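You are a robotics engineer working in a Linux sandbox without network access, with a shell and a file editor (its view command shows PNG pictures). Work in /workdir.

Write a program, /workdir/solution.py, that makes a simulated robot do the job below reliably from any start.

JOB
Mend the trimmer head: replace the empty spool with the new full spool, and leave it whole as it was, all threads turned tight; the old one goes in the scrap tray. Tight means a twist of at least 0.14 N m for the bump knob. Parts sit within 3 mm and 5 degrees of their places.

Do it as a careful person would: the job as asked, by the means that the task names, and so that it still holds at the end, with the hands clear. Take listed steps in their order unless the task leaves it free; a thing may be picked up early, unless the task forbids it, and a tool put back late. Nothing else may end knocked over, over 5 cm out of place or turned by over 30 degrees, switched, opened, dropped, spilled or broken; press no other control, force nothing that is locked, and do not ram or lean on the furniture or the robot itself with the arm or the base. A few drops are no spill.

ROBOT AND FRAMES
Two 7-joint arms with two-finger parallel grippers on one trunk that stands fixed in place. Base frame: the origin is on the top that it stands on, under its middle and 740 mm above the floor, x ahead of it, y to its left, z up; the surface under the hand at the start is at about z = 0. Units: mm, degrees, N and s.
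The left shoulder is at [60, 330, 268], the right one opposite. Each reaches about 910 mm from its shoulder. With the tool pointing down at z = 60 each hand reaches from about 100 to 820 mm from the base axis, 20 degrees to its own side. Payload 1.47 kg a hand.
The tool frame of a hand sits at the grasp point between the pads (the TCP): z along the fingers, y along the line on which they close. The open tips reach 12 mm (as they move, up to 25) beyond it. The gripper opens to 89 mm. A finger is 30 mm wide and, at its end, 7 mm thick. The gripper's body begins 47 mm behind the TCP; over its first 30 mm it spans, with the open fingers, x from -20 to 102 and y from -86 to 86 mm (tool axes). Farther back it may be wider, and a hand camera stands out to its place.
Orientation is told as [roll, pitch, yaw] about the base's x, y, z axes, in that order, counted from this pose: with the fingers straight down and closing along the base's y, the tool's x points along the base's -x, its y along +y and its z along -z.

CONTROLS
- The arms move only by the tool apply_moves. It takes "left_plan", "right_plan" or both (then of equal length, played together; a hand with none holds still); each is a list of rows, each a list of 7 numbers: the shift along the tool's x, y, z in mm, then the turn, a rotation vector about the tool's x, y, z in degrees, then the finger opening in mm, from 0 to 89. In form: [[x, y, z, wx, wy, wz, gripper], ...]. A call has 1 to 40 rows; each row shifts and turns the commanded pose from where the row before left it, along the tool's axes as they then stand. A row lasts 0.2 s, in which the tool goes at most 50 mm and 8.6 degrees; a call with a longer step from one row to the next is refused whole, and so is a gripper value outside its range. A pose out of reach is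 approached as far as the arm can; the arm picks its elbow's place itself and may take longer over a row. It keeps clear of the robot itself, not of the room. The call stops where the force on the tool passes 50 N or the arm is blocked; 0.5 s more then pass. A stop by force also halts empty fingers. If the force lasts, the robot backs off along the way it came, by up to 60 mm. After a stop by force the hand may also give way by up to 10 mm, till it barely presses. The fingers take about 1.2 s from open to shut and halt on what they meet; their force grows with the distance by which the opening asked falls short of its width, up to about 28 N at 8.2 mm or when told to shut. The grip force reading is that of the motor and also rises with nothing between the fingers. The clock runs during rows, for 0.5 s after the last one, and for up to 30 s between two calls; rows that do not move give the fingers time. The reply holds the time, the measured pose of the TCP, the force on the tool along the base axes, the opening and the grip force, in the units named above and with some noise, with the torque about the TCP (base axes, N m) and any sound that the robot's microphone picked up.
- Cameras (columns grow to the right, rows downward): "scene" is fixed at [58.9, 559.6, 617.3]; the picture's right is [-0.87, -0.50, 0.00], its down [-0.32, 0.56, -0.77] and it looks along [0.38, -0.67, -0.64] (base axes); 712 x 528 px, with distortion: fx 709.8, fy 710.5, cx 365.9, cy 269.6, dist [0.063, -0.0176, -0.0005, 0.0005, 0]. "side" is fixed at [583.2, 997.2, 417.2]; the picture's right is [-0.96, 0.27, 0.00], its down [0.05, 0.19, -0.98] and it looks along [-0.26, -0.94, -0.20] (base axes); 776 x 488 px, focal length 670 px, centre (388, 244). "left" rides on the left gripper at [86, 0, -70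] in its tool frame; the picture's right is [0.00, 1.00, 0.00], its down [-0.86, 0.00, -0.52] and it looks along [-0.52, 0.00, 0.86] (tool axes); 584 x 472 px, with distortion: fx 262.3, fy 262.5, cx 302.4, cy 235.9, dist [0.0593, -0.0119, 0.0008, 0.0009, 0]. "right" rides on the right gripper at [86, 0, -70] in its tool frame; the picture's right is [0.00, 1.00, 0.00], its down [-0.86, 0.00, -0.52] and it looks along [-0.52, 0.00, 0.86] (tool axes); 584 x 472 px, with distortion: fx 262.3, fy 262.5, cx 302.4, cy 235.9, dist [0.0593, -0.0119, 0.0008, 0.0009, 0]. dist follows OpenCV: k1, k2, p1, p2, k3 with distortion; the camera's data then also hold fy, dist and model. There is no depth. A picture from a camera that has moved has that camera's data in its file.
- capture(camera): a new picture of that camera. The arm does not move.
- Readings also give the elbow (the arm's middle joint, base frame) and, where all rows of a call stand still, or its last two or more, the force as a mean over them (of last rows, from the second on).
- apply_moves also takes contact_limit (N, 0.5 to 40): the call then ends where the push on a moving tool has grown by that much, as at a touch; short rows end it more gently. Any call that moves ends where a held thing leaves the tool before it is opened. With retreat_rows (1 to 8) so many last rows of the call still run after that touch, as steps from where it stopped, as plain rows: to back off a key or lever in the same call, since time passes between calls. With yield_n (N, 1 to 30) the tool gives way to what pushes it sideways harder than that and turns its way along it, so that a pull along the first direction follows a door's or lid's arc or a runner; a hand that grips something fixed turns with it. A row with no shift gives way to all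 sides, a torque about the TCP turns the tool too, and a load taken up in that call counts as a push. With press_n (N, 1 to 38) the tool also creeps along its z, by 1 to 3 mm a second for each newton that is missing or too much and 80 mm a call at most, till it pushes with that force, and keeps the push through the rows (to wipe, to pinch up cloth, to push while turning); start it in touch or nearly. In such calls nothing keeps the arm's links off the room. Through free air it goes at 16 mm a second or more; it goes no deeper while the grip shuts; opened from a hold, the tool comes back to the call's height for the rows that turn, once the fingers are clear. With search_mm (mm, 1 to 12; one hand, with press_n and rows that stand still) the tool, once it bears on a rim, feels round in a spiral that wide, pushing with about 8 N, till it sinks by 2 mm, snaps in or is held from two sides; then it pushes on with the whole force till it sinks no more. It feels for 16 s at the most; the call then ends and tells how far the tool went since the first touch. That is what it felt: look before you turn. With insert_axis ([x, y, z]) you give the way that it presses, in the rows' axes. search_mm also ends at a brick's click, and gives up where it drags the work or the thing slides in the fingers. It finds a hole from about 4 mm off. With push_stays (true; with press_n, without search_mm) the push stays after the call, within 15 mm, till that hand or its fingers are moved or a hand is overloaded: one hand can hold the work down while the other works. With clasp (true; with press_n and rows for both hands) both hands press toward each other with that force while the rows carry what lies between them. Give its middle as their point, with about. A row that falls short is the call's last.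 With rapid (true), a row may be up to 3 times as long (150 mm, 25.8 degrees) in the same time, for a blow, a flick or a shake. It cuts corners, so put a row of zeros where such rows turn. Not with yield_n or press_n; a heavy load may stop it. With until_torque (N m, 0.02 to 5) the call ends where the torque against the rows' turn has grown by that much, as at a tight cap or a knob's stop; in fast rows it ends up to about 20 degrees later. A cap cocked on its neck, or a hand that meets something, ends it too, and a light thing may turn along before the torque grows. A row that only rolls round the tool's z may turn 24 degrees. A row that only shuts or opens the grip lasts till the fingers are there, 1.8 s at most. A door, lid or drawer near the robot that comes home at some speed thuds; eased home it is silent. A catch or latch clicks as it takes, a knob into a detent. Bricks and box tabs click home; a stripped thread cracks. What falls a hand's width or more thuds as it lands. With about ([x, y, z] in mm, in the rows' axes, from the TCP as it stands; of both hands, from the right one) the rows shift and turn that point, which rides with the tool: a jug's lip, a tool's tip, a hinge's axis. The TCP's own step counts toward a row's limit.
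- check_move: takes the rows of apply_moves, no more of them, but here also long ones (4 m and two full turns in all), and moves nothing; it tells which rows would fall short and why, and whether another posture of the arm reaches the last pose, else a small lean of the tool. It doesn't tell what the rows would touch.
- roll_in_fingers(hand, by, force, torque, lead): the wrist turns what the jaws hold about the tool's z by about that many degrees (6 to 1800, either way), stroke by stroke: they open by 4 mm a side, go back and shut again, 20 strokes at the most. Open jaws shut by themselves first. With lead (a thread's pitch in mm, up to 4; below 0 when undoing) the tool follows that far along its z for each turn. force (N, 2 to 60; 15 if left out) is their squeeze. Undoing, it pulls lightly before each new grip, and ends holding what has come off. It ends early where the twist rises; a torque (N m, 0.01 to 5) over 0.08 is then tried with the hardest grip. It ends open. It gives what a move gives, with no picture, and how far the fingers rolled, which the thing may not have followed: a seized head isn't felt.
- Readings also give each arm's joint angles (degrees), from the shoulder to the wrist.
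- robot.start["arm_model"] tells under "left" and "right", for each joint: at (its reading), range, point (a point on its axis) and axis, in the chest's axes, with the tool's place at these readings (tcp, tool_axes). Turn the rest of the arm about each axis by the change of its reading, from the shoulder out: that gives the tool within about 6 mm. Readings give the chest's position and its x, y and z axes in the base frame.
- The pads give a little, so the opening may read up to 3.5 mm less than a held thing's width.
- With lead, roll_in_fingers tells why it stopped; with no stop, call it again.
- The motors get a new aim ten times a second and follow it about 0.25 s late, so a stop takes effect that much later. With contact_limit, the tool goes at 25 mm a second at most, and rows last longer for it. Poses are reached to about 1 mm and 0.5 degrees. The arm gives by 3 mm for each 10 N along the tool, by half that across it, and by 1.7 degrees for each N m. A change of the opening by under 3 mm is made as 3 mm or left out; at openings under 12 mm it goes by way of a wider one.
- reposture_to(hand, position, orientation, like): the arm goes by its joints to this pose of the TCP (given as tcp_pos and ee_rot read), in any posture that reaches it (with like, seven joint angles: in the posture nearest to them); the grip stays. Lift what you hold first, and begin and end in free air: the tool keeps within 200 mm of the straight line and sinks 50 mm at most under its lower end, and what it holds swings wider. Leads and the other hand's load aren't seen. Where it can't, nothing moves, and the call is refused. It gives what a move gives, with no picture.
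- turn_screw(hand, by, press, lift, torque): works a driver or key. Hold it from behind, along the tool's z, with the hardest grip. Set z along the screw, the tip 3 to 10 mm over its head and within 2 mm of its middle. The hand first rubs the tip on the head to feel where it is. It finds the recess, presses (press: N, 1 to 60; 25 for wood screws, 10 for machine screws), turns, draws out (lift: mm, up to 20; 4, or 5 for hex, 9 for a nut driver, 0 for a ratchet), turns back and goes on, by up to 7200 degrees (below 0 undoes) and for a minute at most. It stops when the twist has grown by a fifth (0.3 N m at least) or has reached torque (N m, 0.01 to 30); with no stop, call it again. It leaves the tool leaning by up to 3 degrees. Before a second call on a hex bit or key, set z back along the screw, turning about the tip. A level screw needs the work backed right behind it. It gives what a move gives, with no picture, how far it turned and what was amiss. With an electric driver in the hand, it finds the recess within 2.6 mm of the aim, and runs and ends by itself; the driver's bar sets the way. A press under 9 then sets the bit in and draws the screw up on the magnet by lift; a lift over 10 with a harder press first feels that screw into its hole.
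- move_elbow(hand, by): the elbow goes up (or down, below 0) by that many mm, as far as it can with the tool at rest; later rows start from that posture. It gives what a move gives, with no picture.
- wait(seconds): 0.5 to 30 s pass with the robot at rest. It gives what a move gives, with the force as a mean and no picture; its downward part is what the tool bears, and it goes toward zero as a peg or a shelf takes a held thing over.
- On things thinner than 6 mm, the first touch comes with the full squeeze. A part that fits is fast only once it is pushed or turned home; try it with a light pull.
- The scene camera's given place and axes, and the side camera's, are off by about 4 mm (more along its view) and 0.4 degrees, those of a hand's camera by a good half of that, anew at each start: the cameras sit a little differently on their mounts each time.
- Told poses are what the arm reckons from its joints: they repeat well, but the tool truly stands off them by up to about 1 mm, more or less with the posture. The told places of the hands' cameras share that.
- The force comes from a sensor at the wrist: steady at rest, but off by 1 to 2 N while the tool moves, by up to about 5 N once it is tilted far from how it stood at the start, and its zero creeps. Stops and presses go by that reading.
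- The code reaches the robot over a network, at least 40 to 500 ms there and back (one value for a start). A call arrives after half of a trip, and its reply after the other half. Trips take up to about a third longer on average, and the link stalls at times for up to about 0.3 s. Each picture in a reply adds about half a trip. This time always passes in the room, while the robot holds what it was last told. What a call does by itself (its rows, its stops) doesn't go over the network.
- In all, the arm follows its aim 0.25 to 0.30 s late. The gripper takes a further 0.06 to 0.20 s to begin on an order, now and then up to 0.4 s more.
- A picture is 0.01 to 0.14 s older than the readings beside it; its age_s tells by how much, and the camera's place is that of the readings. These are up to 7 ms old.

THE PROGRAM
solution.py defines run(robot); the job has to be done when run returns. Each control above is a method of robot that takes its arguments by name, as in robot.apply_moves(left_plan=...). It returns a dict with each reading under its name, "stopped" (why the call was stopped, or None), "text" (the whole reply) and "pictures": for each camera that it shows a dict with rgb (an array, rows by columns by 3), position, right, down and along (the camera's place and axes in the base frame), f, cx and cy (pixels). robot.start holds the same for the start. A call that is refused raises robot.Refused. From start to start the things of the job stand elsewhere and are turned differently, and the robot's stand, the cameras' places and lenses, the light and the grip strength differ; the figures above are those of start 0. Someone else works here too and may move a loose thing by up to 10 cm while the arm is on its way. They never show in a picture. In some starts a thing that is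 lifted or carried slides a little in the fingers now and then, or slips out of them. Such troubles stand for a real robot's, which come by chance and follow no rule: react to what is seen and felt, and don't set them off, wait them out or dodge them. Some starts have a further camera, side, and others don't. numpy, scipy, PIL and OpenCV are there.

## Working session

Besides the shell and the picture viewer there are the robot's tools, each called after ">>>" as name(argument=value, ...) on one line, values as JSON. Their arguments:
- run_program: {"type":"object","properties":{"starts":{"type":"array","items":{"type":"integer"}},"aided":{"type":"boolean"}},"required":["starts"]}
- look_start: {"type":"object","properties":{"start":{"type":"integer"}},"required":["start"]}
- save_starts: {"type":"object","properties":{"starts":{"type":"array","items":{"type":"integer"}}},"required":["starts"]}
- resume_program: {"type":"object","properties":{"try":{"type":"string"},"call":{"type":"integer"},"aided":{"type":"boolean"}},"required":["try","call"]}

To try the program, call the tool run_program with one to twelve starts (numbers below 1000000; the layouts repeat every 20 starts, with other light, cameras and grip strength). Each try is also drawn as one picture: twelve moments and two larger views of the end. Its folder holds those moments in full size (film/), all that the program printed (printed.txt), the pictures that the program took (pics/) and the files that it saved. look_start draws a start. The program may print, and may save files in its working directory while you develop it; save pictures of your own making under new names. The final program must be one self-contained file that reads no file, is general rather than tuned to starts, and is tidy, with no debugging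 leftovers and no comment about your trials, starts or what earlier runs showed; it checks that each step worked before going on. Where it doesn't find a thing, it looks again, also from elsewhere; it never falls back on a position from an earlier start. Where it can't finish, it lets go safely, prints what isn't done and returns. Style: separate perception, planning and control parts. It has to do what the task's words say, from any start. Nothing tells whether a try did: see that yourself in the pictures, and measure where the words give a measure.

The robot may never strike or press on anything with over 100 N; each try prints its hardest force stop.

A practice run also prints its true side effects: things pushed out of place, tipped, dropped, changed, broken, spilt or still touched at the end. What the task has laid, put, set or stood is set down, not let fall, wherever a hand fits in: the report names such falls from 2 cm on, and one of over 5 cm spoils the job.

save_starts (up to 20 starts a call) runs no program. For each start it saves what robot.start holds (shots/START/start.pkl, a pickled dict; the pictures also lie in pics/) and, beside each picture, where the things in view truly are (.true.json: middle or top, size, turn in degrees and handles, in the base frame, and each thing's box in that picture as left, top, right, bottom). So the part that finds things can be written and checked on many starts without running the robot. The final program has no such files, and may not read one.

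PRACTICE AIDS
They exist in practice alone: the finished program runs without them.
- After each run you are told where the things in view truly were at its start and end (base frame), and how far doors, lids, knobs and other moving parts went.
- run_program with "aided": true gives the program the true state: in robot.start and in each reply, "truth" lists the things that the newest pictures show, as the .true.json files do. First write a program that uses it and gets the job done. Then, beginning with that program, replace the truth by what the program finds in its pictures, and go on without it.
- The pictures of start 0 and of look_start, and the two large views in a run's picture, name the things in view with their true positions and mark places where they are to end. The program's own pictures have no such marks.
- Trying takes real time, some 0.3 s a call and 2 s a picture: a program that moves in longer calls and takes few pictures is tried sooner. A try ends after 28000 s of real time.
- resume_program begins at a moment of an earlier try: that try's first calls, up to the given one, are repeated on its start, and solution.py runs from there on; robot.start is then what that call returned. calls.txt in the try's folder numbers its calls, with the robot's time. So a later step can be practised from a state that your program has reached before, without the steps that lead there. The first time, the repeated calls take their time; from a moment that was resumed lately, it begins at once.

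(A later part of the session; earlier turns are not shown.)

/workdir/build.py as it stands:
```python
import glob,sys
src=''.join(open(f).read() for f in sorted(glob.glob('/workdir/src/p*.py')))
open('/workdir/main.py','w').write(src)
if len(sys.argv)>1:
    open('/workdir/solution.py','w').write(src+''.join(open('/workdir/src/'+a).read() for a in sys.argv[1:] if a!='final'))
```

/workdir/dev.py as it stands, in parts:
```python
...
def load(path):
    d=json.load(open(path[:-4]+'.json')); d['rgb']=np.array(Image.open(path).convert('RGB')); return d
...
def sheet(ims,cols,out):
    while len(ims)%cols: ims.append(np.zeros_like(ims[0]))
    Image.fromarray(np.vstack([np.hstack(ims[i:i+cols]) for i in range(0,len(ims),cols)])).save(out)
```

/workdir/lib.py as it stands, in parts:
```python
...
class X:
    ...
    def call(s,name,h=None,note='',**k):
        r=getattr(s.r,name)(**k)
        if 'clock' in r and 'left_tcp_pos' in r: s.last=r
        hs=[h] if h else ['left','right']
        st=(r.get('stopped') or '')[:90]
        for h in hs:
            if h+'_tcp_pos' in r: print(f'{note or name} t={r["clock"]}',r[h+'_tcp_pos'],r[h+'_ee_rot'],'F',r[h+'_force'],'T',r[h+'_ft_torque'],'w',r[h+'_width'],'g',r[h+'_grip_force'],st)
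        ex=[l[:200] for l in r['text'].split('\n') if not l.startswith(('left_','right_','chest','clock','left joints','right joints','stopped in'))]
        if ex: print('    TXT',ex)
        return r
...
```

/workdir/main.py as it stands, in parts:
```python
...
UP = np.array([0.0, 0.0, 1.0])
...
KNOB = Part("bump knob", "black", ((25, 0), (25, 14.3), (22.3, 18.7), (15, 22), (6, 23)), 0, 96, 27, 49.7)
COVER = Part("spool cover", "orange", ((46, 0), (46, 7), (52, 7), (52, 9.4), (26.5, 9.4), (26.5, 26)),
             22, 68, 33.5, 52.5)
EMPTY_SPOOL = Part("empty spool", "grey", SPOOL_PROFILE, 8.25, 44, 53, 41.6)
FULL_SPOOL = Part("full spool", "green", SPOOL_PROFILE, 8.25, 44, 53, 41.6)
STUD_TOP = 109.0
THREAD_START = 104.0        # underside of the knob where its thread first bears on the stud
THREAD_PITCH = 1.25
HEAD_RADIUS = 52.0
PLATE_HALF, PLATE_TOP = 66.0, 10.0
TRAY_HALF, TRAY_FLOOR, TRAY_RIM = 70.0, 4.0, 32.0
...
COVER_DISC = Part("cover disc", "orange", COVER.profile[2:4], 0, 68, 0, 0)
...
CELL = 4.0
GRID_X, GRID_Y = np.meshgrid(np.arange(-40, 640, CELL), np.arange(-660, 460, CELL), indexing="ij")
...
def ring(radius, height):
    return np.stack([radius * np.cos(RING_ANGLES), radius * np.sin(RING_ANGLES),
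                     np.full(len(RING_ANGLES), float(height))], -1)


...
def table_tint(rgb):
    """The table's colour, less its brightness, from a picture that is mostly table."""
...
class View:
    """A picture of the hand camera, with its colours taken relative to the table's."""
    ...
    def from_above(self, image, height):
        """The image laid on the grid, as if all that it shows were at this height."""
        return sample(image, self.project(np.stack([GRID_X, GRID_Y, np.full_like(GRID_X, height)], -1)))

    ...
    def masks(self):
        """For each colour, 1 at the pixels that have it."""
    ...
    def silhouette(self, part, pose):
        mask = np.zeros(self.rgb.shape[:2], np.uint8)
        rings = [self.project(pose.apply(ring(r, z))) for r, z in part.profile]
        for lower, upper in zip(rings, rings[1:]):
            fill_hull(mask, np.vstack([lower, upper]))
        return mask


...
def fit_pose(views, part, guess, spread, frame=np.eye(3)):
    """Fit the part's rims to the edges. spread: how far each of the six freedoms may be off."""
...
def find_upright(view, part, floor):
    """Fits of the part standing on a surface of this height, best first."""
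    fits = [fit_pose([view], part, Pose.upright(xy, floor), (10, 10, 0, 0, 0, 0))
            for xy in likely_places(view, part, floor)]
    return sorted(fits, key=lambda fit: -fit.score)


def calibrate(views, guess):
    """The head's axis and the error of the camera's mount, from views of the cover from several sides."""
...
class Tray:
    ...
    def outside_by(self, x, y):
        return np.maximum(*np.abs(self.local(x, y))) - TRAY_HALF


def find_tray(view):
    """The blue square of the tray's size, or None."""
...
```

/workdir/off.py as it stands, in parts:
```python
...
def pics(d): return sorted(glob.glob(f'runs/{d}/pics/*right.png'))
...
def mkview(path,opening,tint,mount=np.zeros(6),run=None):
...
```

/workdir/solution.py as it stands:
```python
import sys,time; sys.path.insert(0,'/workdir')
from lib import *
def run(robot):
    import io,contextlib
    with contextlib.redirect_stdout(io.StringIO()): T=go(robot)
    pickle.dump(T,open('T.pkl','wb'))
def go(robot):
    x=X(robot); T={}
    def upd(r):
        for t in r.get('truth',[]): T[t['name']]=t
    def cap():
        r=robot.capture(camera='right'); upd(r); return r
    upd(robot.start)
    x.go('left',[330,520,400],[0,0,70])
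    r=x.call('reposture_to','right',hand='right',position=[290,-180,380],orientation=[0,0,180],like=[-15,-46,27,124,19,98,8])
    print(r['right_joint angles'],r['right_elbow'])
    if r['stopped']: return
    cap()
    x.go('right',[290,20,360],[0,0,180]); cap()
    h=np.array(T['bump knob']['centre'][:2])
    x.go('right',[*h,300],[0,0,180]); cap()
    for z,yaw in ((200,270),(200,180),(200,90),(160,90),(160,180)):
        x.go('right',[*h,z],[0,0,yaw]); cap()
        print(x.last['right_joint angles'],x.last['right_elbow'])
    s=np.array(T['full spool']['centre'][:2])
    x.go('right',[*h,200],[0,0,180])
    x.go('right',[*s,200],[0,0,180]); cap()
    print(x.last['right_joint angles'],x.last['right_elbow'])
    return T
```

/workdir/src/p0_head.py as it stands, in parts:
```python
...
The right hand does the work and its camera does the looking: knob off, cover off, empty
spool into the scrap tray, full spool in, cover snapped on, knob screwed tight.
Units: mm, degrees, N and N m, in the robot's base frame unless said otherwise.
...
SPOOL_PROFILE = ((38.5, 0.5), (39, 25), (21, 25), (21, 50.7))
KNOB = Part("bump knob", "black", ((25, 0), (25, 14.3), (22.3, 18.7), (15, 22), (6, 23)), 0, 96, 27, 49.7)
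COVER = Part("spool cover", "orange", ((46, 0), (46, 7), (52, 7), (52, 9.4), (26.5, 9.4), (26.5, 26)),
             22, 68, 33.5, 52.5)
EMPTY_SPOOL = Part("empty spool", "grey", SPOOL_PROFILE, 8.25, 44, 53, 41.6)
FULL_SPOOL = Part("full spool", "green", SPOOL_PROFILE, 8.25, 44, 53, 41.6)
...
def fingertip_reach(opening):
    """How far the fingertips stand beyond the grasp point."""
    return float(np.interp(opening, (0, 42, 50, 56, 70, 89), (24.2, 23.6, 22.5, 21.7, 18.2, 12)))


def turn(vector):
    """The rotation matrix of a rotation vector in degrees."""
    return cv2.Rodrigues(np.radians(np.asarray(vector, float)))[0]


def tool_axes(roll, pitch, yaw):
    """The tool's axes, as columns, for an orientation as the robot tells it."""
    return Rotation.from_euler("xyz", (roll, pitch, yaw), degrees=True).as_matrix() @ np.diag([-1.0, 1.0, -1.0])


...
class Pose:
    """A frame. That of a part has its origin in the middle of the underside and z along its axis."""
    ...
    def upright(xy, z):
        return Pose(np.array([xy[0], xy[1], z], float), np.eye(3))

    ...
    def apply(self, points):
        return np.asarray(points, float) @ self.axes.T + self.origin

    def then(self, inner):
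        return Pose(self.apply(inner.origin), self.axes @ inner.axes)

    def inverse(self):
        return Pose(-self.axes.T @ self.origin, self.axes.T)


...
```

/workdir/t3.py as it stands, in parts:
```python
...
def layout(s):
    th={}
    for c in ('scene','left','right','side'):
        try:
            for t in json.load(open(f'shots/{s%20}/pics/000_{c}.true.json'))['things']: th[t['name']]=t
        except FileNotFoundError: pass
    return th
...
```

```bash
cd /workdir/src && cat > p2_planning.py <<'E'
# ======================================================================================
# Planning
# ======================================================================================

TALL = 400.0                # height assumed for whatever is neither bare table nor a known thing
LEVELS = np.array([0, 12, 28, 34, 53, 75, 97, 121])
YAWS = np.arange(70, 251, 15)
EASY_YAW = 160.0
SHOULDER_XY = np.array([60.0, -330.0])
NEAREST_REACH = 235.0       # the arm can't fold closer than this to its shoulder
ELBOW_BULK = 140.0          # room that the elbow needs beside its told point


class Bench:
    """What is known of the table: where it is bare, and where the things of the job stand."""

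    def __init__(self):
        self.bare = np.zeros(GRID_X.shape, bool)
        self.head = None
        self.tray = None
        self.places = {}

    def see(self, view):
        self.bare |= ndimage.binary_opening(view.from_above(view.masks["table"], 0) > 0.9, iterations=2)

    def block(self, xy, radius):
        self.bare &= self.distance_to(xy) > radius

    @staticmethod
    def distance_to(xy):
        return np.hypot(GRID_X - xy[0], GRID_Y - xy[1])

    @property
    def right_edge(self):
        """Where the table ends on the right; a wall may stand there."""
        return float(GRID_Y[0][self.bare.sum(0) > 10].min())

    def heights(self, without=None):
        """A height for each cell, as if the part named by without were not there."""
        things = [(self.distance_to(self.head) - PLATE_HALF * 1.3, PLATE_TOP)]
        if self.tray:
            things.append((self.tray.outside_by(GRID_X, GRID_Y), TRAY_RIM))
        for part, pose in self.places.items():
            top = pose.apply(np.vstack([ring(r, z) for r, z in part.profile]))[:, 2].max()
            middle = pose.apply((0, 0, part.height / 2))
            things.append((self.distance_to(middle) - part.radius, 0 if part is without else top))
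        heights = np.where(self.bare, 0, TALL)
        for outside, top in things:
            heights[(outside < 16) & (heights == TALL)] = top
        things[0] = (self.distance_to(self.head) - HEAD_RADIUS, KNOB.seat)
        things.append((self.distance_to(self.head) - KNOB.radius, KNOB.seat + KNOB.height))
        for outside, top in things:
            heights[outside < 0] = np.maximum(heights[outside < 0], top)
        return heights


class Clearance:
    """Distances from points in the air to the nearest thing that reaches up to them."""

    def __init__(self, heights):
        self.distances = np.stack([ndimage.distance_transform_edt(heights <= level) * CELL for level in LEVELS])

    def at(self, points):
        points = np.asarray(points, float)
        level = np.clip(np.searchsorted(LEVELS, points[..., 2] - 2) - 1, 0, None)
        i = np.clip(np.round((points[..., 0] - GRID_X[0, 0]) / CELL).astype(int), 0, GRID_X.shape[0] - 1)
        j = np.clip(np.round((points[..., 1] - GRID_Y[0, 0]) / CELL).astype(int), 0, GRID_X.shape[1] - 1)
        return self.distances[level, i, j]

    def of_hand(self, positions, yaw, opening):
        """The least room round the hand, for one place of its grasp point or for many."""
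        half = opening / 2
        finger = ((15, half + 8, fingertip_reach(opening)), (17, half + 20, -5), (22, half + 42, -35))
        body = ((-22, 0, -47), (60, 25, -47), (102, 25, -47), (-60, 45, -105), (60, 45, -105))
        outline = [(sx * x, sy * y, z) for x, y, z in finger for sx in (-1, 1) for sy in (-1, 1)]
        outline += [(x, sy * y, z) for x, y, z in body for sy in (-1, 1)]
        return self.at(np.asarray(positions)[..., None, :] + np.array(outline) @ tool_axes(0, 0, yaw).T).min(-1)


def crowding(room, wanted):
    return np.maximum(wanted - room, 0) ** 2


def rank_yaws(bench, part, position, opening):
    """Yaws for taking the part at this place, roomiest first."""
    clearance = Clearance(bench.heights(without=part))
    return sorted(YAWS, key=lambda yaw: crowding(clearance.of_hand(position, yaw, opening), 30)
                  + 0.3 * abs(yaw - EASY_YAW))


def rank_spots(bench, part, opening, count=12):
    """Places on the bare table where the part can wait, each with a yaw for the hand, best first."""
    clearance = Clearance(bench.heights(without=part))
    spots = np.stack([GRID_X[::4, ::4].ravel(), GRID_Y[::4, ::4].ravel()], -1)
    room = clearance.at(np.c_[spots, np.zeros(len(spots))]) - part.radius
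    usable = (room > 8) & (np.linalg.norm(spots - SHOULDER_XY, axis=1) > NEAREST_REACH)
    spots, room = spots[usable], room[usable]
    positions = np.c_[spots, np.full(len(spots), part.grip)]
    by_yaw = np.stack([crowding(clearance.of_hand(positions, yaw, opening), 35) + 0.3 * abs(yaw - EASY_YAW)
                       for yaw in YAWS])
    cost = by_yaw.min(0) + 0.5 * crowding(room, 30) + np.linalg.norm(spots - bench.head, axis=1)
    chosen = []
    for index in np.argsort(cost):
        if len(chosen) < count and all(np.linalg.norm(spots[index] - xy) > 25 for xy, _ in chosen):
            chosen.append((spots[index], float(YAWS[by_yaw[:, index].argmin()])))
    return chosen


def rank_tray_spots(tray):
    """Places in the tray, each with a yaw for the hand: the middle, or farther out if the arm must fold."""
    outward = tray.xy - SHOULDER_XY
    distance = np.linalg.norm(outward)
    least = float(np.clip(NEAREST_REACH - distance, 0, 15))
    return [(tray.xy + outward / distance * shift, yaw) for shift in (least, 18) for yaw in (120.0, 90.0, 160.0)]


@dataclass(frozen=True)
class Aim:
    """A pose of the hand: pointing down with this yaw, then leant by a turn in its own axes."""
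    position: np.ndarray
    yaw: float
    lean: np.ndarray = (0.0, 0.0, 0.0)

    @property
    def pose(self):
        return Pose(np.array(self.position, float), tool_axes(0, 0, self.yaw) @ turn(self.lean))

    def at_height(self, z):
        return Aim(np.array([self.position[0], self.position[1], z], float), self.yaw, self.lean)

    def steps_to(self, goal, pace):
        """Evenly spaced aims up to goal, at most pace mm and 8 degrees apart."""
        start, end = (np.r_[aim.position, aim.yaw, aim.lean] for aim in (self, goal))
        change = end - start
        count = int(np.ceil(max(np.linalg.norm(change[:3]) / pace, np.linalg.norm(change[3:]) / 8, 1)))
        return [Aim(v[:3], v[3], v[4:]) for v in np.linspace(start, end, count + 1)[1:]]


def aim_to_stand(hold, xy, floor, yaw):
    """The aim that makes a part, which has the pose hold in the hand, stand upright at this place."""
    axis = np.cross(hold.axes[:, 2], -UP)
    angle = np.degrees(np.arcsin(min(np.linalg.norm(axis), 1)))
    lean = axis / max(np.linalg.norm(axis), 1e-9) * angle
    axes = tool_axes(0, 0, yaw) @ turn(lean)
    return Aim(np.array([xy[0], xy[1], floor]) - axes @ hold.origin, yaw, lean)


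class ArmModel:
    """Foretells the joint angles and the elbow's place along a path of the hand."""

    def __init__(self, start, side):
        model = start["arm_model"][side]
        chest = Pose(np.array(start["chest position"], float), np.array(start["chest axes"], float).T)
        self.zero, self.limits = np.array(model["at"], float), np.array(model["range"], float)
        self.points, self.axes = chest.apply(model["point"]), np.array(model["axis"], float) @ chest.axes.T
        self.axes /= np.linalg.norm(self.axes, axis=1, keepdims=True)
        self.tool = chest.then(Pose(np.array(model["tcp"], float), np.array(model["tool_axes"], float).T))

    def forward(self, joints):
        """The tool's pose, and a point on each joint's axis with its direction."""
        link = Pose(np.zeros(3), np.eye(3))
        points, axes = [], []
        for point, axis, angle in zip(self.points, self.axes, joints - self.zero):
            points.append(link.apply(point))
            axes.append(link.axes @ axis)
            rotation = turn(axis * angle)
            link = link.then(Pose(point - rotation @ point, rotation))
        return link.then(self.tool), np.array(points), np.array(axes)

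    def follow(self, joints, aims):
        """Along the aims: the least margin to a joint limit, and the elbow's rightmost y."""
        joints = np.array(joints, float)
        margin, elbow_y = np.inf, np.inf
        for aim in aims:
            goal = aim.pose
            for _ in range(2):
                tool, points, axes = self.forward(joints)
                jacobian = np.vstack([np.cross(axes, tool.origin - points).T / 1000, axes.T])
                error = np.r_[(goal.origin - tool.origin) / 1000, cv2.Rodrigues(goal.axes @ tool.axes.T)[0].ravel()]
                joints += np.degrees(np.linalg.pinv(jacobian) @ error)
            margin = min(margin, (joints - self.limits[:, 0]).min(), (self.limits[:, 1] - joints).min())
            elbow_y = min(elbow_y, points[3, 1])
        return margin, elbow_y


E
cat > p3_hand.py <<'E'
# ======================================================================================
# Control: the hand
# ======================================================================================

SHUT = 0.0
WIDE = 89.0


class GiveUp(Exception):
    """The job can't be finished."""


class Lost(Exception):
    """The part is no longer between the fingers."""


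class Hand:
    """One arm with its gripper. Every move starts from the measured pose."""

    def __init__(self, robot, side):
        self.robot, self.side, self.reading = robot, side, robot.start
        self.model = ArmModel(robot.start, side)
        self.asked = WIDE
        self.carrying = None
        self.elbow_limit = -np.inf

    def read(self, name):
        return np.array(self.reading[f"{self.side}_{name}"], float)

    @property
    def pose(self):
        return Pose(self.read("tcp_pos"), tool_axes(*self.read("ee_rot")))

    @property
    def aim(self):
        yaw = (self.read("ee_rot")[2] + 20) % 360 - 20
        lean = Rotation.from_matrix(tool_axes(0, 0, yaw).T @ self.pose.axes).as_rotvec(degrees=True)
        return Aim(self.pose.origin, yaw, lean)

    @property
    def height(self):
        return float(self.read("tcp_pos")[2])

    @property
    def opening(self):
        return float(self.read("width"))

    def heard(self, sound):
        return any(line.startswith("heard") and sound in line for line in self.reading["text"].splitlines())

    def take_reply(self, reply):
        """Note the reply. Returns why the call was stopped, or an empty string."""
        self.reading = reply
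        stop = reply["stopped"] or ""
        if "blocked" in stop:
            raise GiveUp(f"the {self.side} arm met something")
        if self.carrying and self.opening < self.carrying.width - 10:
            self.carrying = None
            raise Lost()
        return stop

    def run(self, rows, **options):
        """Play rows of six numbers, or of seven where they set the opening."""
        plan = []
        for row in rows:
            self.asked = float(row[6]) if len(row) > 6 else self.asked
            plan.append([*map(float, row[:6]), self.asked])
        for first in range(0, len(plan), 40):
            stop = self.take_reply(self.robot.apply_moves(**{f"{self.side}_plan": plan[first:first + 40]}, **options))
            if stop:
                return stop
        return ""

    def rows_through(self, aims, pace):
        last, rows = self.aim, []
        for goal in aims:
            for aim in last.steps_to(goal, pace):
                step = last.pose.inverse().then(aim.pose)
                rows.append([*step.origin, *Rotation.from_matrix(step.axes).as_rotvec(degrees=True)])
                last = aim
        return rows

    def foresee(self, aims):
        """The joint margin and the room for the elbow on the way through the aims."""
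        path = [self.aim]
        for goal in aims:
            path += path[-1].steps_to(goal, 30)
        margin, elbow_y = self.model.follow(self.read("joint angles"), path)
        return margin, elbow_y - self.elbow_limit

    def can_reach(self, *aims):
        margin, elbow_room = self.foresee(aims)
        if margin < 2 or elbow_room < -40:
            return False
        rows = [[*map(float, row), self.asked] for row in self.rows_through(aims, 150)]
        return len(rows) <= 40 and "fall short" not in self.robot.check_move(**{f"{self.side}_plan": rows})["text"]

    def tuck_elbow_for(self, *aims):
        """Lower the elbow, which draws it in, until the way through the aims keeps it off the wall."""
        for _ in range(4):
            if self.foresee(aims)[1] >= 0:
                return
            self.take_reply(self.robot.move_elbow(hand=self.side, by=-30))
        raise GiveUp("there is no room for the elbow")

    def move(self, *aims, pace=40):
        """Go through free air."""
        self.tuck_elbow_for(*aims)
        stop = self.run(self.rows_through(aims, pace))
        if stop or np.linalg.norm(self.pose.origin - aims[-1].position) > 25:
            raise GiveUp(f"the {self.side} hand did not get where it was sent")

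    def settle(self, aim, within=0.5):
        for _ in range(2):
            if np.linalg.norm(self.pose.origin[:2] - aim.position[:2]) > within:
                self.move(aim)

    def feel(self, aim, pace=5.0, limit=5.0):
        """Go slowly toward the aim. Returns whether a touch ended the move."""
        return bool(self.run(self.rows_through([aim], pace), contact_limit=limit))

    def rise(self, z, pace=30):
        if self.height < z - 2:
            self.move(self.aim.at_height(z), pace=pace)

    def still(self, count=2, **options):
        return self.run([np.zeros(6)] * count, **options)

    def set_opening(self, opening):
        if opening != SHUT:
            self.carrying = None
        self.run([[0, 0, 0, 0, 0, 0, opening]])

    def roll(self, degrees, pace, lead=0.0, **options):
        """Turn about the tool's axis, clockwise from above for positive degrees."""
        count = int(np.ceil(abs(degrees) / pace))
        return self.run([[0, 0, lead * degrees / 360 / count, 0, 0, degrees / count]] * count, **options)

    def reposture(self, aim, like):
        self.take_reply(self.robot.reposture_to(hand=self.side, position=[*map(float, aim.position)],
                                                orientation=[0.0, 0.0, float(aim.yaw)], like=[*map(float, like)]))


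E
cat > p4_job.py <<'E'
# ======================================================================================
# Control: the job
# ======================================================================================

LEFT_PARKING = Aim(np.array([330.0, 520.0, 400.0]), 70.0)
HOME_JOINTS = (-15, -46, 27, 124, 19, 98, 8)
LOOKOUTS = tuple(Aim(np.array(place, float), 180.0) for place in
                 ((290, -180, 380), (320, 20, 360), (290, 170, 350), (240, -80, 330), (370, -200, 350)))
TRAVEL = 180.0              # height of the grasp point at which a held part clears the head
STROKE = (70.0, 250.0)      # the yaws between which the hand turns the knob
KNOB_GRIP = 123.5           # the fingers hold the knob here and stay above the cover's collar
TIGHT = 0.27
CERTAIN = 0.5               # score from which a fit counts as the part


def open_for(part):
    return part.width + 18


class Job:
    def __init__(self, robot):
        self.robot = robot
        self.hand, self.left = Hand(robot, "right"), Hand(robot, "left")
        self.bench = Bench()
        self.tint, self.mount = None, np.zeros(6)
        self.hold = None            # pose of the carried part in the hand
        self.knob_height = None     # how high the tight knob looks
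        self.thread_turns = None

    # ---- looking ----

    def look(self):
        picture = self.robot.capture(camera="right")["pictures"]["right"]
        if self.tint is None:
            self.tint = table_tint(picture["rgb"])
        view = View(picture, self.hand.pose, self.hand.opening, self.tint, self.mount)
        self.bench.see(view)
        return view

    def over_head(self, z, yaw):
        return Aim(np.array([*self.bench.head, z]), yaw)

    def travel(self, aim):
        """Go up, across, and no lower than the travel height."""
        high = aim.at_height(max(aim.position[2], TRAVEL))
        legs = [self.hand.aim.at_height(TRAVEL)] if self.hand.height < TRAVEL - 5 else []
        self.hand.move(*legs, high, pace=30 if self.hand.carrying else 45)

    def survey(self):
        """Find the head, the tray and the full spool, from as many lookouts as it takes."""
        self.left.move(LEFT_PARKING)
        self.hand.reposture(LOOKOUTS[0], HOME_JOINTS)
        bench, sightings = self.bench, []
        for number, lookout in enumerate(LOOKOUTS):
            if number:
                self.hand.move(lookout)
            view = self.look()
            fits = [fit for fit in find_upright(view, COVER_DISC, COVER.seat) if fit.fill > 0.55]
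            for fit in fits:
                if bench.head is None and any(np.linalg.norm(fit.pose.xy - xy) < 10 for xy in sightings):
                    bench.head = fit.pose.xy
            sightings += [fit.pose.xy for fit in fits]
            bench.tray = find_tray(view) or bench.tray
            spool = self.spot(view, FULL_SPOOL)
            if spool:
                bench.places[FULL_SPOOL] = spool
            if bench.head is not None and bench.tray and FULL_SPOOL in bench.places:
                self.hand.elbow_limit = bench.right_edge + ELBOW_BULK
                return
        raise GiveUp("the head, the tray and the full spool were not all found")

    def measure_head(self):
        """Find the head's axis and correct the camera's mount, by looking from three sides."""
        views = []
        for z, yaw in ((200, 235), (165, 160), (165, STROKE[0])):
            self.hand.move(self.over_head(z, yaw))
            views.append(self.look())
        fit, self.mount = calibrate(views, self.bench.head)
        if fit.outline < 0.6:
            raise GiveUp("the head could not be measured")
        self.bench.head = fit.pose.xy
        self.knob_height = self.seen_height(views[-1], KNOB)

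    def seen_height(self, view, part):
        """The height at which the view shows the part on the head's axis, or None."""
        fit = fit_pose([view], part, Pose.upright(self.bench.head, part.seat), (0.3, 0.3, 10, 0, 0, 0))
        return fit.pose.origin[2] if fit.fill > 0.6 and fit.outline > 0.3 else None

    def spot(self, view, part):
        """The pose of the part if the view shows it standing free, else None."""
        fits = [fit for fit in find_upright(view, part, 0) if fit.score > CERTAIN and fit.seen > 0.7]
        return fits[0].pose if fits else None

    def find(self, part):
        """Look for the part over its last place, and then from the lookouts."""
        last = self.bench.places[part]
        for lookout in (Aim(np.array([*last.xy, TRAVEL]), EASY_YAW), *LOOKOUTS):
            if not self.hand.can_reach(self.hand.aim.at_height(max(self.hand.height, TRAVEL)), lookout):
                continue
            self.travel(lookout)
            pose = self.spot(self.look(), part)
            if pose:
                self.bench.places[part] = pose
                return pose
        raise GiveUp(f"the {part.name} was not found")

    def check_hold(self):
        """See how the carried part sits in the fingers."""
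        part, view = self.hand.carrying, self.look()
        hand = self.hand.pose
        fit = fit_pose([view], part, hand.then(self.hold), (5, 1, 5, 1, 4, 0), hand.axes)
        note("hold", part.name, hand.inverse().then(fit.pose), fit)
        return view

    # ---- taking and putting ----

    def grasp(self, part, underside):
        """Shut the fingers on the part. Returns whether they hold it."""
        self.hand.set_opening(SHUT)
        if abs(self.hand.opening - part.width) > 3.5:
            self.hand.set_opening(open_for(part))
            return False
        self.hand.carrying = part
        self.hold = Pose(np.array([0, 0, self.hand.height - underside]), np.diag([-1.0, 1.0, -1.0]))
        self.bench.places.pop(part, None)
        return True

    def pick(self, part):
        """Take the part from the table, wherever it stands by now."""
        hand = self.hand
        hand.set_opening(open_for(part))
        for _ in range(5):
            pose = self.find(part)
            grip = pose.apply((0, 0, part.grip))
            aims = (Aim(grip, float(yaw)) for yaw in rank_yaws(self.bench, part, grip, hand.asked))
            aim = next((aim for aim in aims if hand.can_reach(aim.at_height(TRAVEL), aim)), None)
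            if aim is None:
                raise GiveUp(f"the {part.name} is out of reach")
            self.travel(aim)
            hover = pose.origin[2] + part.height + 35
            if hand.feel(aim.at_height(hover)):
                continue
            fit = fit_pose([self.look()], part, pose, (8, 8, 0, 0, 0, 0))
            if fit.score < CERTAIN:
                continue
            aim = Aim(fit.pose.apply((0, 0, part.grip)), aim.yaw)
            hand.settle(aim.at_height(hover))
            if not hand.feel(aim) and self.grasp(part, pose.origin[2]):
                hand.rise(hand.height + 15, pace=8)
                self.check_hold()
                return
        raise GiveUp(f"the {part.name} could not be picked up")

    def lift_off(self, part, yaw):
        """Take the cover or the spool off the head."""
        hand, aim = self.hand, self.over_head(part.seat + part.grip, yaw)
        hand.set_opening(open_for(part))
        for _ in range(3):
            self.travel(aim)
            hand.move(aim.at_height(STUD_TOP + 35))
            hand.settle(aim.at_height(STUD_TOP + 35))
            if not hand.feel(aim) and self.grasp(part, part.seat):
                if hand.feel(aim.at_height(aim.position[2] + 12), pace=2, limit=20):
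                    raise GiveUp(f"the {part.name} doesn't come off")
                hand.move(aim.at_height(TRAVEL), pace=12)
                self.check_hold()
                return
        raise GiveUp(f"the {part.name} could not be gripped in the head")

    def lower(self, xy, floor, yaw):
        """Lower the carried part until it bears on something. Returns how far above floor that is."""
        hand, aim = self.hand, aim_to_stand(self.hold, xy, floor, yaw)
        rest = aim.position[2]
        if not hand.feel(aim.at_height(rest + 7)):
            hand.feel(aim.at_height(rest - 8), pace=1.5, limit=3.5)
        return hand.height - rest

    def let_go(self):
        """Open the fingers and rise clear of the part."""
        self.hand.set_opening(open_for(self.hand.carrying))
        self.hand.rise(TRAVEL)

    def spot_is_bare(self, view, xy):
        part = self.hand.carrying
        shown = view.unhidden * (1 - cv2.dilate(view.silhouette(part, view.hand.then(self.hold)), np.ones((15, 15))))
        needed = (self.bench.distance_to(xy) < part.radius + 5) & (view.from_above(shown, 0) > 0.9)
        return np.sum(needed & (view.from_above(view.masks["table"], 0) < 0.5)) < 8 + 0.1 * needed.sum()

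    def set_aside(self):
        """Stand the carried part on a bare spot of the table."""
        hand, part = self.hand, self.hand.carrying
        for _ in range(4):
            spots = ((xy, aim_to_stand(self.hold, xy, 0, yaw)) for xy, yaw in rank_spots(self.bench, part, open_for(part)))
            xy, aim = next(((xy, aim) for xy, aim in spots if hand.can_reach(aim.at_height(TRAVEL), aim)), (None, None))
            if aim is None:
                break
            self.travel(aim)
            if self.spot_is_bare(self.check_hold(), xy) and self.lower(xy, 0, aim.yaw) < 5:
                self.let_go()
                self.bench.places[part] = Pose.upright(xy, 0)
                self.find(part)
                return
            self.bench.block(xy, part.radius)
        raise GiveUp(f"there is no place to put the {part.name}")

    def put_in_tray(self):
        hand, bench = self.hand, self.bench
        for _ in range(4):
            spots = ((xy, aim_to_stand(self.hold, xy, TRAY_FLOOR, yaw)) for xy, yaw in rank_tray_spots(bench.tray))
            xy, aim = next(((xy, aim) for xy, aim in spots if hand.can_reach(aim.at_height(TRAVEL), aim)), (None, None))
            if aim is None:
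                break
            self.travel(aim)
            self.check_hold()
            if self.lower(xy, TRAY_FLOOR, aim.yaw) < 5:
                self.let_go()
                bench.places[EMPTY_SPOOL] = Pose.upright(xy, TRAY_FLOOR)
                self.look()
                return
        raise GiveUp("the empty spool could not be put in the tray")

    def put_on_head(self, rest, yaw):
        """Slide the carried part down the head's axis until its underside is at the height rest."""
        hand, part = self.hand, self.hand.carrying
        for _ in range(3):
            self.travel(aim_to_stand(self.hold, self.bench.head, rest, yaw))
            self.check_hold()
            entry = aim_to_stand(self.hold, self.bench.head, STUD_TOP + 6, yaw)
            hand.move(entry, pace=20)
            hand.settle(entry)
            above = self.lower(self.bench.head, rest, yaw)
            for _ in range(3):
                if above < 3:
                    return
                before = hand.height
                hand.still(3, press_n=5)
                if hand.height > before - 2:
                    hand.still(3, press_n=7, search_mm=6)
                above += hand.height - before
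        raise GiveUp(f"the {part.name} doesn't go on")

    # ---- the cover's snap and the knob's thread ----

    def snap_cover(self, yaw):
        """Press on the cover's disc with both fingertips until it has snapped in."""
        hand, opening = self.hand, 70.0
        seated = COVER.seat + COVER_DISC.height + fingertip_reach(opening)
        hand.set_opening(opening)
        for force in (20, 23, 26):
            hand.settle(self.over_head(seated + 5, yaw))
            hand.feel(self.over_head(seated - 4, yaw), pace=1.5, limit=3)
            note("cover touch", hand.height - seated)
            hand.still(8, press_n=force)
            snapped = hand.heard("snap")
            hand.move(self.over_head(seated + 9, yaw), pace=4)
            hand.feel(self.over_head(seated - 4, yaw), pace=1.5, limit=3)
            note("cover touch after", hand.height - seated, snapped)
            if snapped:
                hand.rise(TRAVEL)
                return
        raise GiveUp("the cover doesn't snap in")

    def regrip_knob(self, yaw, z):
        """Let go of the knob, turn the hand back to this yaw and grip it again."""
        hand = self.hand
        hand.set_opening(KNOB.width + 13)
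        if abs(hand.aim.yaw - yaw) > 8:
            self.hand.tuck_elbow_for(self.over_head(z, yaw))
            hand.roll(hand.aim.yaw - yaw, pace=23)
        hand.move(self.over_head(z, yaw))
        hand.set_opening(SHUT)
        if abs(hand.opening - KNOB.width) > 3.5:
            raise GiveUp("the knob is not between the fingers")

    def knob_holds(self):
        """Pull lightly on the gripped knob. Returns whether the thread keeps it."""
        hand = self.hand
        before = hand.read("force")[2]
        hand.run([[0, 0, -1.5, 0, 0, 0]] * 2 + [np.zeros(6)] * 2)
        note("pull", hand.read("force")[2] - before)
        if hand.read("force")[2] - before < -2.5:
            hand.run([[0, 0, 3, 0, 0, 0]])
            return True
        return False

    def unscrew_knob(self):
        hand, (first, last) = self.hand, STROKE
        hand.set_opening(KNOB.width + 13)
        self.travel(self.over_head(TRAVEL, first))
        if hand.feel(self.over_head(KNOB_GRIP, first)):
            raise GiveUp("something is in the way of the knob")
        for stroke in range(1, 25):
            self.regrip_knob(first, KNOB_GRIP)
            hand.tuck_elbow_for(self.over_head(KNOB_GRIP, last))
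            hand.roll(first - last, pace=12 if stroke == 1 else 20, lead=THREAD_PITCH)
            turns = stroke * (last - first) / 360
            if turns < 4:
                continue
            grip_height = hand.height - THREAD_START
            if not self.knob_holds() and not hand.feel(hand.aim.at_height(KNOB_GRIP + 16), pace=1.5, limit=4):
                self.thread_turns = turns
                hand.carrying = KNOB
                self.hold = Pose(np.array([0, 0, grip_height]), np.diag([-1.0, 1.0, -1.0]))
                hand.move(self.over_head(TRAVEL, last), pace=12)
                self.check_hold()
                return
        raise GiveUp("the knob doesn't come off")

    def twist_home(self, zero):
        """Turn the knob on by a few degrees at a time. Returns whether the twist has reached TIGHT."""
        hand = self.hand
        for _ in range(10):
            twist = hand.read("ft_torque")[2] - zero
            note("twist", twist, hand.aim.yaw)
            if twist >= TIGHT:
                return True
            if hand.aim.yaw < STROKE[0] - 15:
                break
            hand.roll(float(np.clip((TIGHT + 0.02 - twist) / 0.015, 3, 8)), pace=3)
        return False

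    def screw_knob(self):
        """Screw on the knob that the hand holds on the stud."""
        hand, (last, first) = self.hand, STROKE
        hand.carrying = None
        zero, turns, threaded = hand.read("ft_torque")[2], 0.0, False
        for _ in range(24):
            start = hand.aim.yaw
            push = {} if threaded else {"press_n": 4}
            stop = hand.roll(start - last, pace=12, lead=THREAD_PITCH, until_torque=0.1, **push)
            tight = bool(stop) and self.twist_home(zero)
            turns += (start - hand.aim.yaw) / 360
            if tight:
                note("turns", turns, self.thread_turns)
                hand.set_opening(KNOB.width + 13)
                return
            if not threaded and turns > 0.9:
                hand.move(hand.aim.at_height(hand.height + 1))
                threaded = self.knob_holds()
            self.regrip_knob(first, KNOB_GRIP if threaded else THREAD_START + KNOB.grip - 2)
        raise GiveUp("the knob doesn't get tight")

    # ---- the steps ----

    def remove_knob(self):
        self.unscrew_knob()
        self.set_aside()

    def remove_cover(self):
        self.lift_off(COVER, EASY_YAW)
        self.set_aside()

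    def scrap_spool(self):
        self.lift_off(EMPTY_SPOOL, EASY_YAW)
        self.put_in_tray()

    def fit_spool(self):
        self.pick(FULL_SPOOL)
        self.put_on_head(FULL_SPOOL.seat, EASY_YAW)
        self.let_go()
        note("spool height", self.seen_height(self.look(), FULL_SPOOL))

    def fit_cover(self):
        self.pick(COVER)
        self.put_on_head(COVER.seat + 1.5, EASY_YAW)
        self.snap_cover(EASY_YAW)
        note("cover height", self.seen_height(self.look(), COVER))

    def fit_knob(self):
        self.pick(KNOB)
        self.put_on_head(THREAD_START, STROKE[1])
        self.screw_knob()
        self.hand.rise(165)
        self.hand.move(self.over_head(165, STROKE[0]))
        note("knob height", self.seen_height(self.look(), KNOB), self.knob_height)

    def withdraw(self):
        self.hand.set_opening(WIDE)
        self.hand.move(self.over_head(330, EASY_YAW))
        self.look()


def run(robot):
    job = Job(robot)
    steps = [("find the things", job.survey),
             ("measure the head", job.measure_head),
             ("take off the knob", job.remove_knob),
             ("take off the cover", job.remove_cover),
             ("put the empty spool in the scrap tray", job.scrap_spool),
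             ("put in the full spool", job.fit_spool),
             ("snap on the cover", job.fit_cover),
             ("screw the knob tight", job.fit_knob),
             ("take the hand away", job.withdraw)]
    for number, (name, step) in enumerate(steps):
        note("STEP", name)
        try:
            step()
        except Lost:
            job.hand.set_opening(WIDE)
            job.hand.still(5)
            job.look()
            job.hand.move(job.hand.aim.at_height(300))
            job.look()
            print("lost in", name)
            return
        except (GiveUp, robot.Refused) as trouble:
            print(f"Stopped: {trouble}. Not done: {'; '.join(name for name, _ in steps[number:])}.")
            return
    print("The spool is changed and the knob is tight.")
E
cat > debug.py <<'E'


# ---- development logging ----
_LOG = open("log.txt", "w")
def _fmt(a):
    if isinstance(a, Pose): return f"{np.round(a.origin, 1)} ax{np.round(np.degrees(np.arcsin(a.axes[:2, 2])), 1)}"
    if isinstance(a, Fit): return f"o{a.outline:.2f} f{a.fill:.2f} s{a.seen:.2f}"
    if isinstance(a, (float, np.floating)): return f"{a:.2f}"
    if isinstance(a, np.ndarray): return str(np.round(a, 2))
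    return str(a)
def note(*a):
    print("#", *map(_fmt, a), file=_LOG, flush=True)
class _Spy:
    def __init__(s, robot):
        s.r = robot; s.start = robot.start; s.Refused = robot.Refused; s.n = 0; s.last = robot.start; s.shots = []
    def __getattr__(s, name):
        def call(**k):
            s.n += 1
            r = getattr(s.r, name)(**k)
            opts = {a: b for a, b in k.items() if not a.endswith("_plan") and a not in ("hand", "camera", "like", "orientation")}
            if name == "capture":
                import pickle
                T = {t["name"]: t for t in r.get("truth", []) if "centre" in t}
                pic = r["pictures"][k["camera"]]
                s.shots.append(dict(n=s.n, cam={a: b for a, b in pic.items() if a != "rgb"}, truth=T, pos=s.last["right_tcp_pos"], rot=s.last["right_ee_rot"], w=s.last["right_width"]))
                pickle.dump(s.shots, open("shots.pkl", "wb"))
                line = f"pic{len(s.shots)} " + " ".join(f"{a.split()[0]}{[int(v) for v in T[a]['centre']]}t{T[a]['tilt']}y{T[a]['yaw']:.0f}" for a in ("bump knob", "spool cover", "empty spool", "full spool", "scrap tray") if a in T)
            elif name == "check_move":
                line = r["text"][:160].replace("\n", " ")
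            else:
                s.last = r; h = "left" if "left_plan" in k else "right"
                extra = [l[:230] for l in r["text"].split("\n") if not l.startswith(("left_", "right_", "chest", "clock", "left joints", "right joints"))]
                line = f"t{r['clock']} r{len(k.get(h + '_plan', []))} {r[h + '_tcp_pos']} {r[h + '_ee_rot']} F{r[h + '_force']} Tz{r[h + '_ft_torque'][2]} w{r[h + '_width']} ey{r[h + '_elbow'][1]:.0f} {opts or ''} {extra or ''}"
            print(s.n, name[:5], line, file=_LOG, flush=True)
            return r
        return call
_run = run
def run(robot):
    _run(_Spy(robot))
E
cd .. && python3 build.py debug.py && cat > t10.py <<'E'
from off import *
import pickle
ims=[]
for d in sorted(glob.glob('runs/01[56]_*')):
    d=d[5:]; s=int(d.split('start')[1]); th=layout(s); P=pics(d); t0=time.time()
    tint=table_tint(load(P[1])['rgb']); V=[mkview(p,88.8,tint) for p in P[1:]]
    b=Bench(); b.head=np.array(th['bump knob']['centre'][:2])
    for i in (0,1,3,7,6): b.see(V[i])
    b.tray=find_tray(V[0]); b.places[FULL_SPOOL]=find_upright(V[1],FULL_SPOOL,0)[0].pose
    k=rank_spots(b,KNOB,68); b.places[KNOB]=Pose.upright(k[0][0],0); c=rank_spots(b,COVER,70); b.places[COVER]=Pose.upright(c[0][0],0)
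    y=rank_yaws(b,FULL_SPOOL,b.places[FULL_SPOOL].apply((0,0,53)),60)
    print(s,b.head,'edge',b.right_edge-b.head[1],'knob',k[0],'cover',c[0],len(c),'spool',b.places[FULL_SPOOL].xy.round(),y[0],round(time.time()-t0,1))
    H=b.heights(); im=cv2.applyColorMap(np.clip(H*1.8,0,255).astype(np.uint8),cv2.COLORMAP_VIRIDIS)[::-1,::-1,::-1]
    ims.append(cv2.resize(im,None,fx=1.5,fy=1.5,interpolation=cv2.INTER_NEAREST))
sheet(ims,4,'v/a.png')
E
rm v/a.png; python3 t10.py
```

```text
22 [ 208. -150.] edge -430.0 knob (array([104., 108.]), 130.0) cover (array([  8., 172.]), 160.0) 12 spool [167.  30.] 160 0.3
23 [258. -50.] edge -430.0 knob (array([104., -84.]), 145.0) cover (array([280., 108.]), 130.0) 12 spool [181. 186.] 130 0.3
32 [ 258. -100.] edge -424.0 knob (array([296.,  28.]), 250.0) cover (array([200.,  60.]), 160.0) 12 spool [ 91. 111.] 145 0.3
36 [258. -50.] edge -430.0 knob (array([280.,  92.]), 220.0) cover (array([104., -84.]), 145.0) 12 spool [365.  -8.] 235 0.3
25 [ 308. -100.] edge -420.0 knob (array([232.,  44.]), 160.0) cover (array([ 152., -100.]), 130.0) 12 spool [351.  66.] 130 0.3
27 [ 308. -150.] edge -426.0 knob (array([280., -20.]), 250.0) cover (array([168., -84.]), 205.0) 12 spool [290.  79.] 160 0.3
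29 [308. -50.] edge -426.0 knob (array([ 168., -116.]), 160.0) cover (array([296., 108.]), 145.0) 12 spool [167.  31.] 160 0.3
33 [ 308. -150.] edge -426.0 knob (array([328.,  -4.]), 130.0) cover (array([168., -84.]), 205.0) 12 spool [275.  78.] 160 0.3
34 [258. -50.] edge -434.0 knob (array([104., -84.]), 145.0) cover (array([296., 108.]), 160.0) 12 spool [176. 158.] 130 0.3
37 [258. -50.] edge -434.0 knob (array([200.,  92.]), 160.0) cover (array([104., -84.]), 145.0) 12 spool [304.  79.] 115 0.3
```

View /workdir/v/a.png

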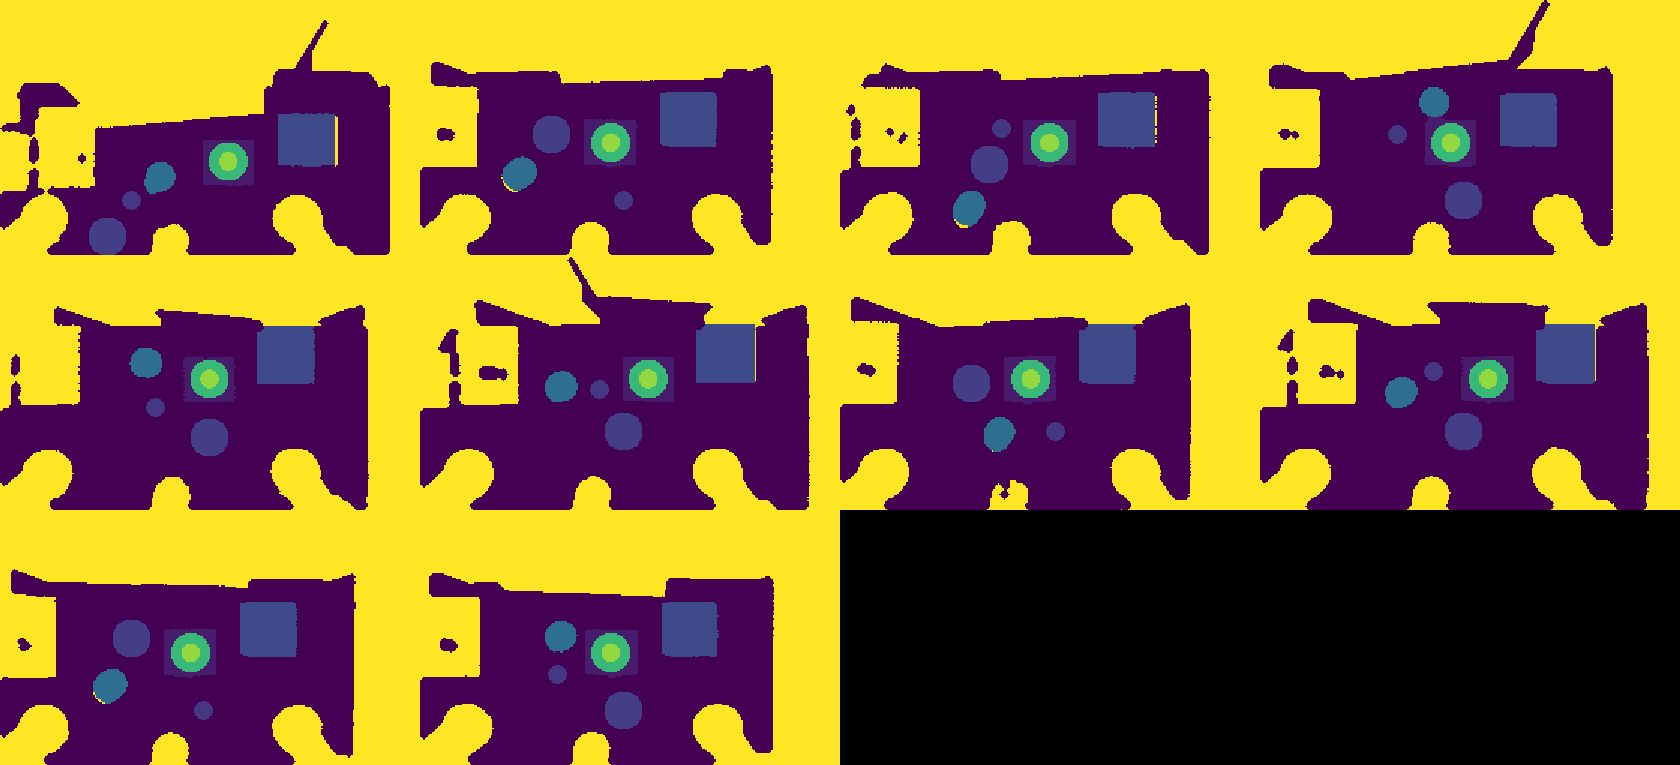

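```bash
cd /workdir && python3 - <<'E'
s=open('src/p2_planning.py').read()
s=s.replace('''NEAREST_REACH = 235.0 ''','''ROBOT_FEET = (((0, 0), 62), ((60, 330), 70), ((60, -330), 70))
NEAREST_REACH = 235.0 ''')
s=s.replace('''> 0.9, iterations=2)

    def block''','''> 0.9, iterations=2)
        for xy, radius in ROBOT_FEET:
            self.block(xy, radius)

    def block''')
s=s.replace('''def rank_spots(bench, part, opening, count=12):
    """Places on the bare table where the part can wait, each with a yaw for the hand, best first."""
    clearance = Clearance(bench.heights(without=part))
''','''def rank_spots(bench, part, next_part=None, count=12):
    """Places on the bare table where the part can wait, each with a yaw for the hand, best first.

    The best place for next_part is kept free.
    """
    heights, opening = bench.heights(without=part), open_for(part)
    for xy, _ in rank_spots(bench, next_part, count=1) if next_part else ():
        heights[bench.distance_to(xy) < next_part.radius + 10] = next_part.height
    clearance = Clearance(heights)
''')
s=s.replace("usable = (room > 8) & (","usable = (room > 8) & (spots[:, 0] > SHOULDER_XY[0]) & (")
s=s.replace('''def crowding(room''','''def open_for(part):
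    return part.width + 18


def crowding(room''')
open('src/p2_planning.py','w').write(s)
s=open('src/p4_job.py').read()
s=s.replace('''def open_for(part):
    return part.width + 18


''','')
s=s.replace("def set_aside(self):","def set_aside(self, next_part=None):").replace("rank_spots(self.bench, part, open_for(part))","rank_spots(self.bench, part, next_part)")
s=s.replace("self.unscrew_knob()\n        self.set_aside()","self.unscrew_knob()\n        self.set_aside(COVER)")
open('src/p4_job.py','w').write(s)
E
python3 build.py debug.py; sed -i 's/rank_spots(b,KNOB,68)/rank_spots(b,KNOB,COVER)/; s/rank_spots(b,COVER,70)/rank_spots(b,COVER)/' t10.py; python3 t10.py | head -4
```

```text
22 [ 208. -150.] edge -430.0 knob (array([200., 108.]), 70.0) cover (array([ 88., 140.]), 175.0) 9 spool [167.  30.] 160 0.4
23 [258. -50.] edge -430.0 knob (array([136.,  60.]), 205.0) cover (array([280., 108.]), 130.0) 12 spool [181. 186.] 130 0.3
32 [ 258. -100.] edge -424.0 knob (array([328., 140.]), 70.0) cover (array([232.,  60.]), 160.0) 12 spool [ 91. 111.] 175 0.3
36 [258. -50.] edge -430.0 knob (array([136.,  60.]), 205.0) cover (array([248., 108.]), 145.0) 12 spool [365.  -8.] 235 0.4
```

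>>> run_program(starts=[20,42], aided=true)

```text
start 20: the program ran to its end; ended at 245 s after 120 calls; force stops 0; side effects: none; picture: runs/017_start20/film.png
truly, at the start (base frame, mm): full spool middle [361.0, 102.0, 26.0], turned -158.0 degrees; spool cover middle [308.0, -100.0, 81.0], turned -90.0 degrees; bump knob middle [308.0, -100.0, 108.0], turned -90.0 degrees; scrap top [368.0, -300.0, 4.0], turned -90.0 degrees; trimmer head leaflet middle [604.0, -84.0, 133.0], turned -88.0 degrees; scrap tray middle [368.0, -300.0, 16.0], turned -90.0 degrees; air filter pod middle [404.0, 285.0, 28.0], turned -90.0 degrees; carburetor middle [322.0, 279.0, 32.0], turned -90.0 degrees
truly, at the end (base frame, mm): full spool middle [361.0, 102.0, 26.0], turned -158.0 degrees; spool cover middle [152.0, -100.0, 13.0], turned -120.0 degrees; bump knob middle [249.0, 46.0, 12.0], turned -5.0 degrees; empty spool middle [308.0, -100.0, 70.0], turned -90.0 degrees; scrap top [368.0, -300.0, 4.0], turned -90.0 degrees; scrap tray middle [368.0, -300.0, 16.0], turned -90.0 degrees; cap nut middle [272.0, 271.0, 20.0], turned -90.0 degrees; small spark plug middle [320.0, 371.0, 39.0], turned -90.0 degrees; reed block middle [404.0, 367.0, 28.0], turned -90.0 degrees; cap nut middle [272.0, 379.0, 20.0], turned -90.0 degrees; finned head middle [443.0, 485.0, 12.0], turned 0.0 degrees; plug cap middle [320.0, 327.0, 30.0], turned -90.0 degrees; carburetor middle [322.0, 279.0, 32.0], turned -90.0 degrees; cap nut middle [272.0, 343.0, 20.0], turned -90.0 degrees; cap nut middle [272.0, 307.0, 20.0], turned -90.0 degrees; engine leaflet middle [617.0, 560.0, 133.0], turned -90.0 degrees
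Stopped: there is no room for the elbow. Not done: take off the cover; put the empty spool in the scrap tray; put in the full spool; snap on the cover; screw the knob tight; take the hand away.

start 42: the program ran to its end; ended at 346 s after 195 calls; force stops 0; side effects: th cover is still touched; picture: runs/017_start42/film.png
truly, at the start (base frame, mm): full spool middle [169.0, 30.0, 26.0], turned 129.0 degrees; spool cover middle [208.0, -150.0, 81.0], turned -90.0 degrees; bump knob middle [208.0, -150.0, 108.0], turned -90.0 degrees; scrap top [268.0, -350.0, 4.0], turned -90.0 degrees; trimmer head leaflet middle [412.0, -28.0, 133.0], turned -85.0 degrees; scrap tray middle [268.0, -350.0, 16.0], turned -90.0 degrees; air filter pod middle [304.0, 235.0, 28.0], turned -90.0 degrees; carburetor middle [222.0, 229.0, 32.0], turned -90.0 degrees
truly, at the end (base frame, mm): full spool middle [208.0, -150.0, 70.0], turned 129.0 degrees; spool cover middle [208.0, -150.0, 81.0], turned -89.0 degrees; bump knob middle [201.0, 108.0, 12.0], turned -93.0 degrees; empty spool middle [286.0, -346.0, 30.0], turned -129.0 degrees; scrap top [268.0, -350.0, 4.0], turned -90.0 degrees; trimmer head leaflet middle [412.0, -28.0, 133.0], turned -85.0 degrees; scrap tray middle [268.0, -350.0, 16.0], turned -90.0 degrees; engine leaflet middle [517.0, 510.0, 133.0], turned -90.0 degrees; cap nut middle [172.0, 221.0, 20.0], turned -90.0 degrees; carburetor middle [222.0, 229.0, 32.0], turned -90.0 degrees; air filter pod middle [304.0, 235.0, 28.0], turned -90.0 degrees; cap nut middle [172.0, 257.0, 20.0], turned -90.0 degrees; reed block middle [304.0, 317.0, 28.0], turned -90.0 degrees; plug cap middle [220.0, 277.0, 30.0], turned -90.0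 degrees; small spark plug middle [220.0, 321.0, 39.0], turned -90.0 degrees; cap nut middle [172.0, 293.0, 20.0], turned -90.0 degrees
Stopped: the right hand did not get where it was sent. Not done: snap on the cover; screw the knob tight; take the hand away.
```

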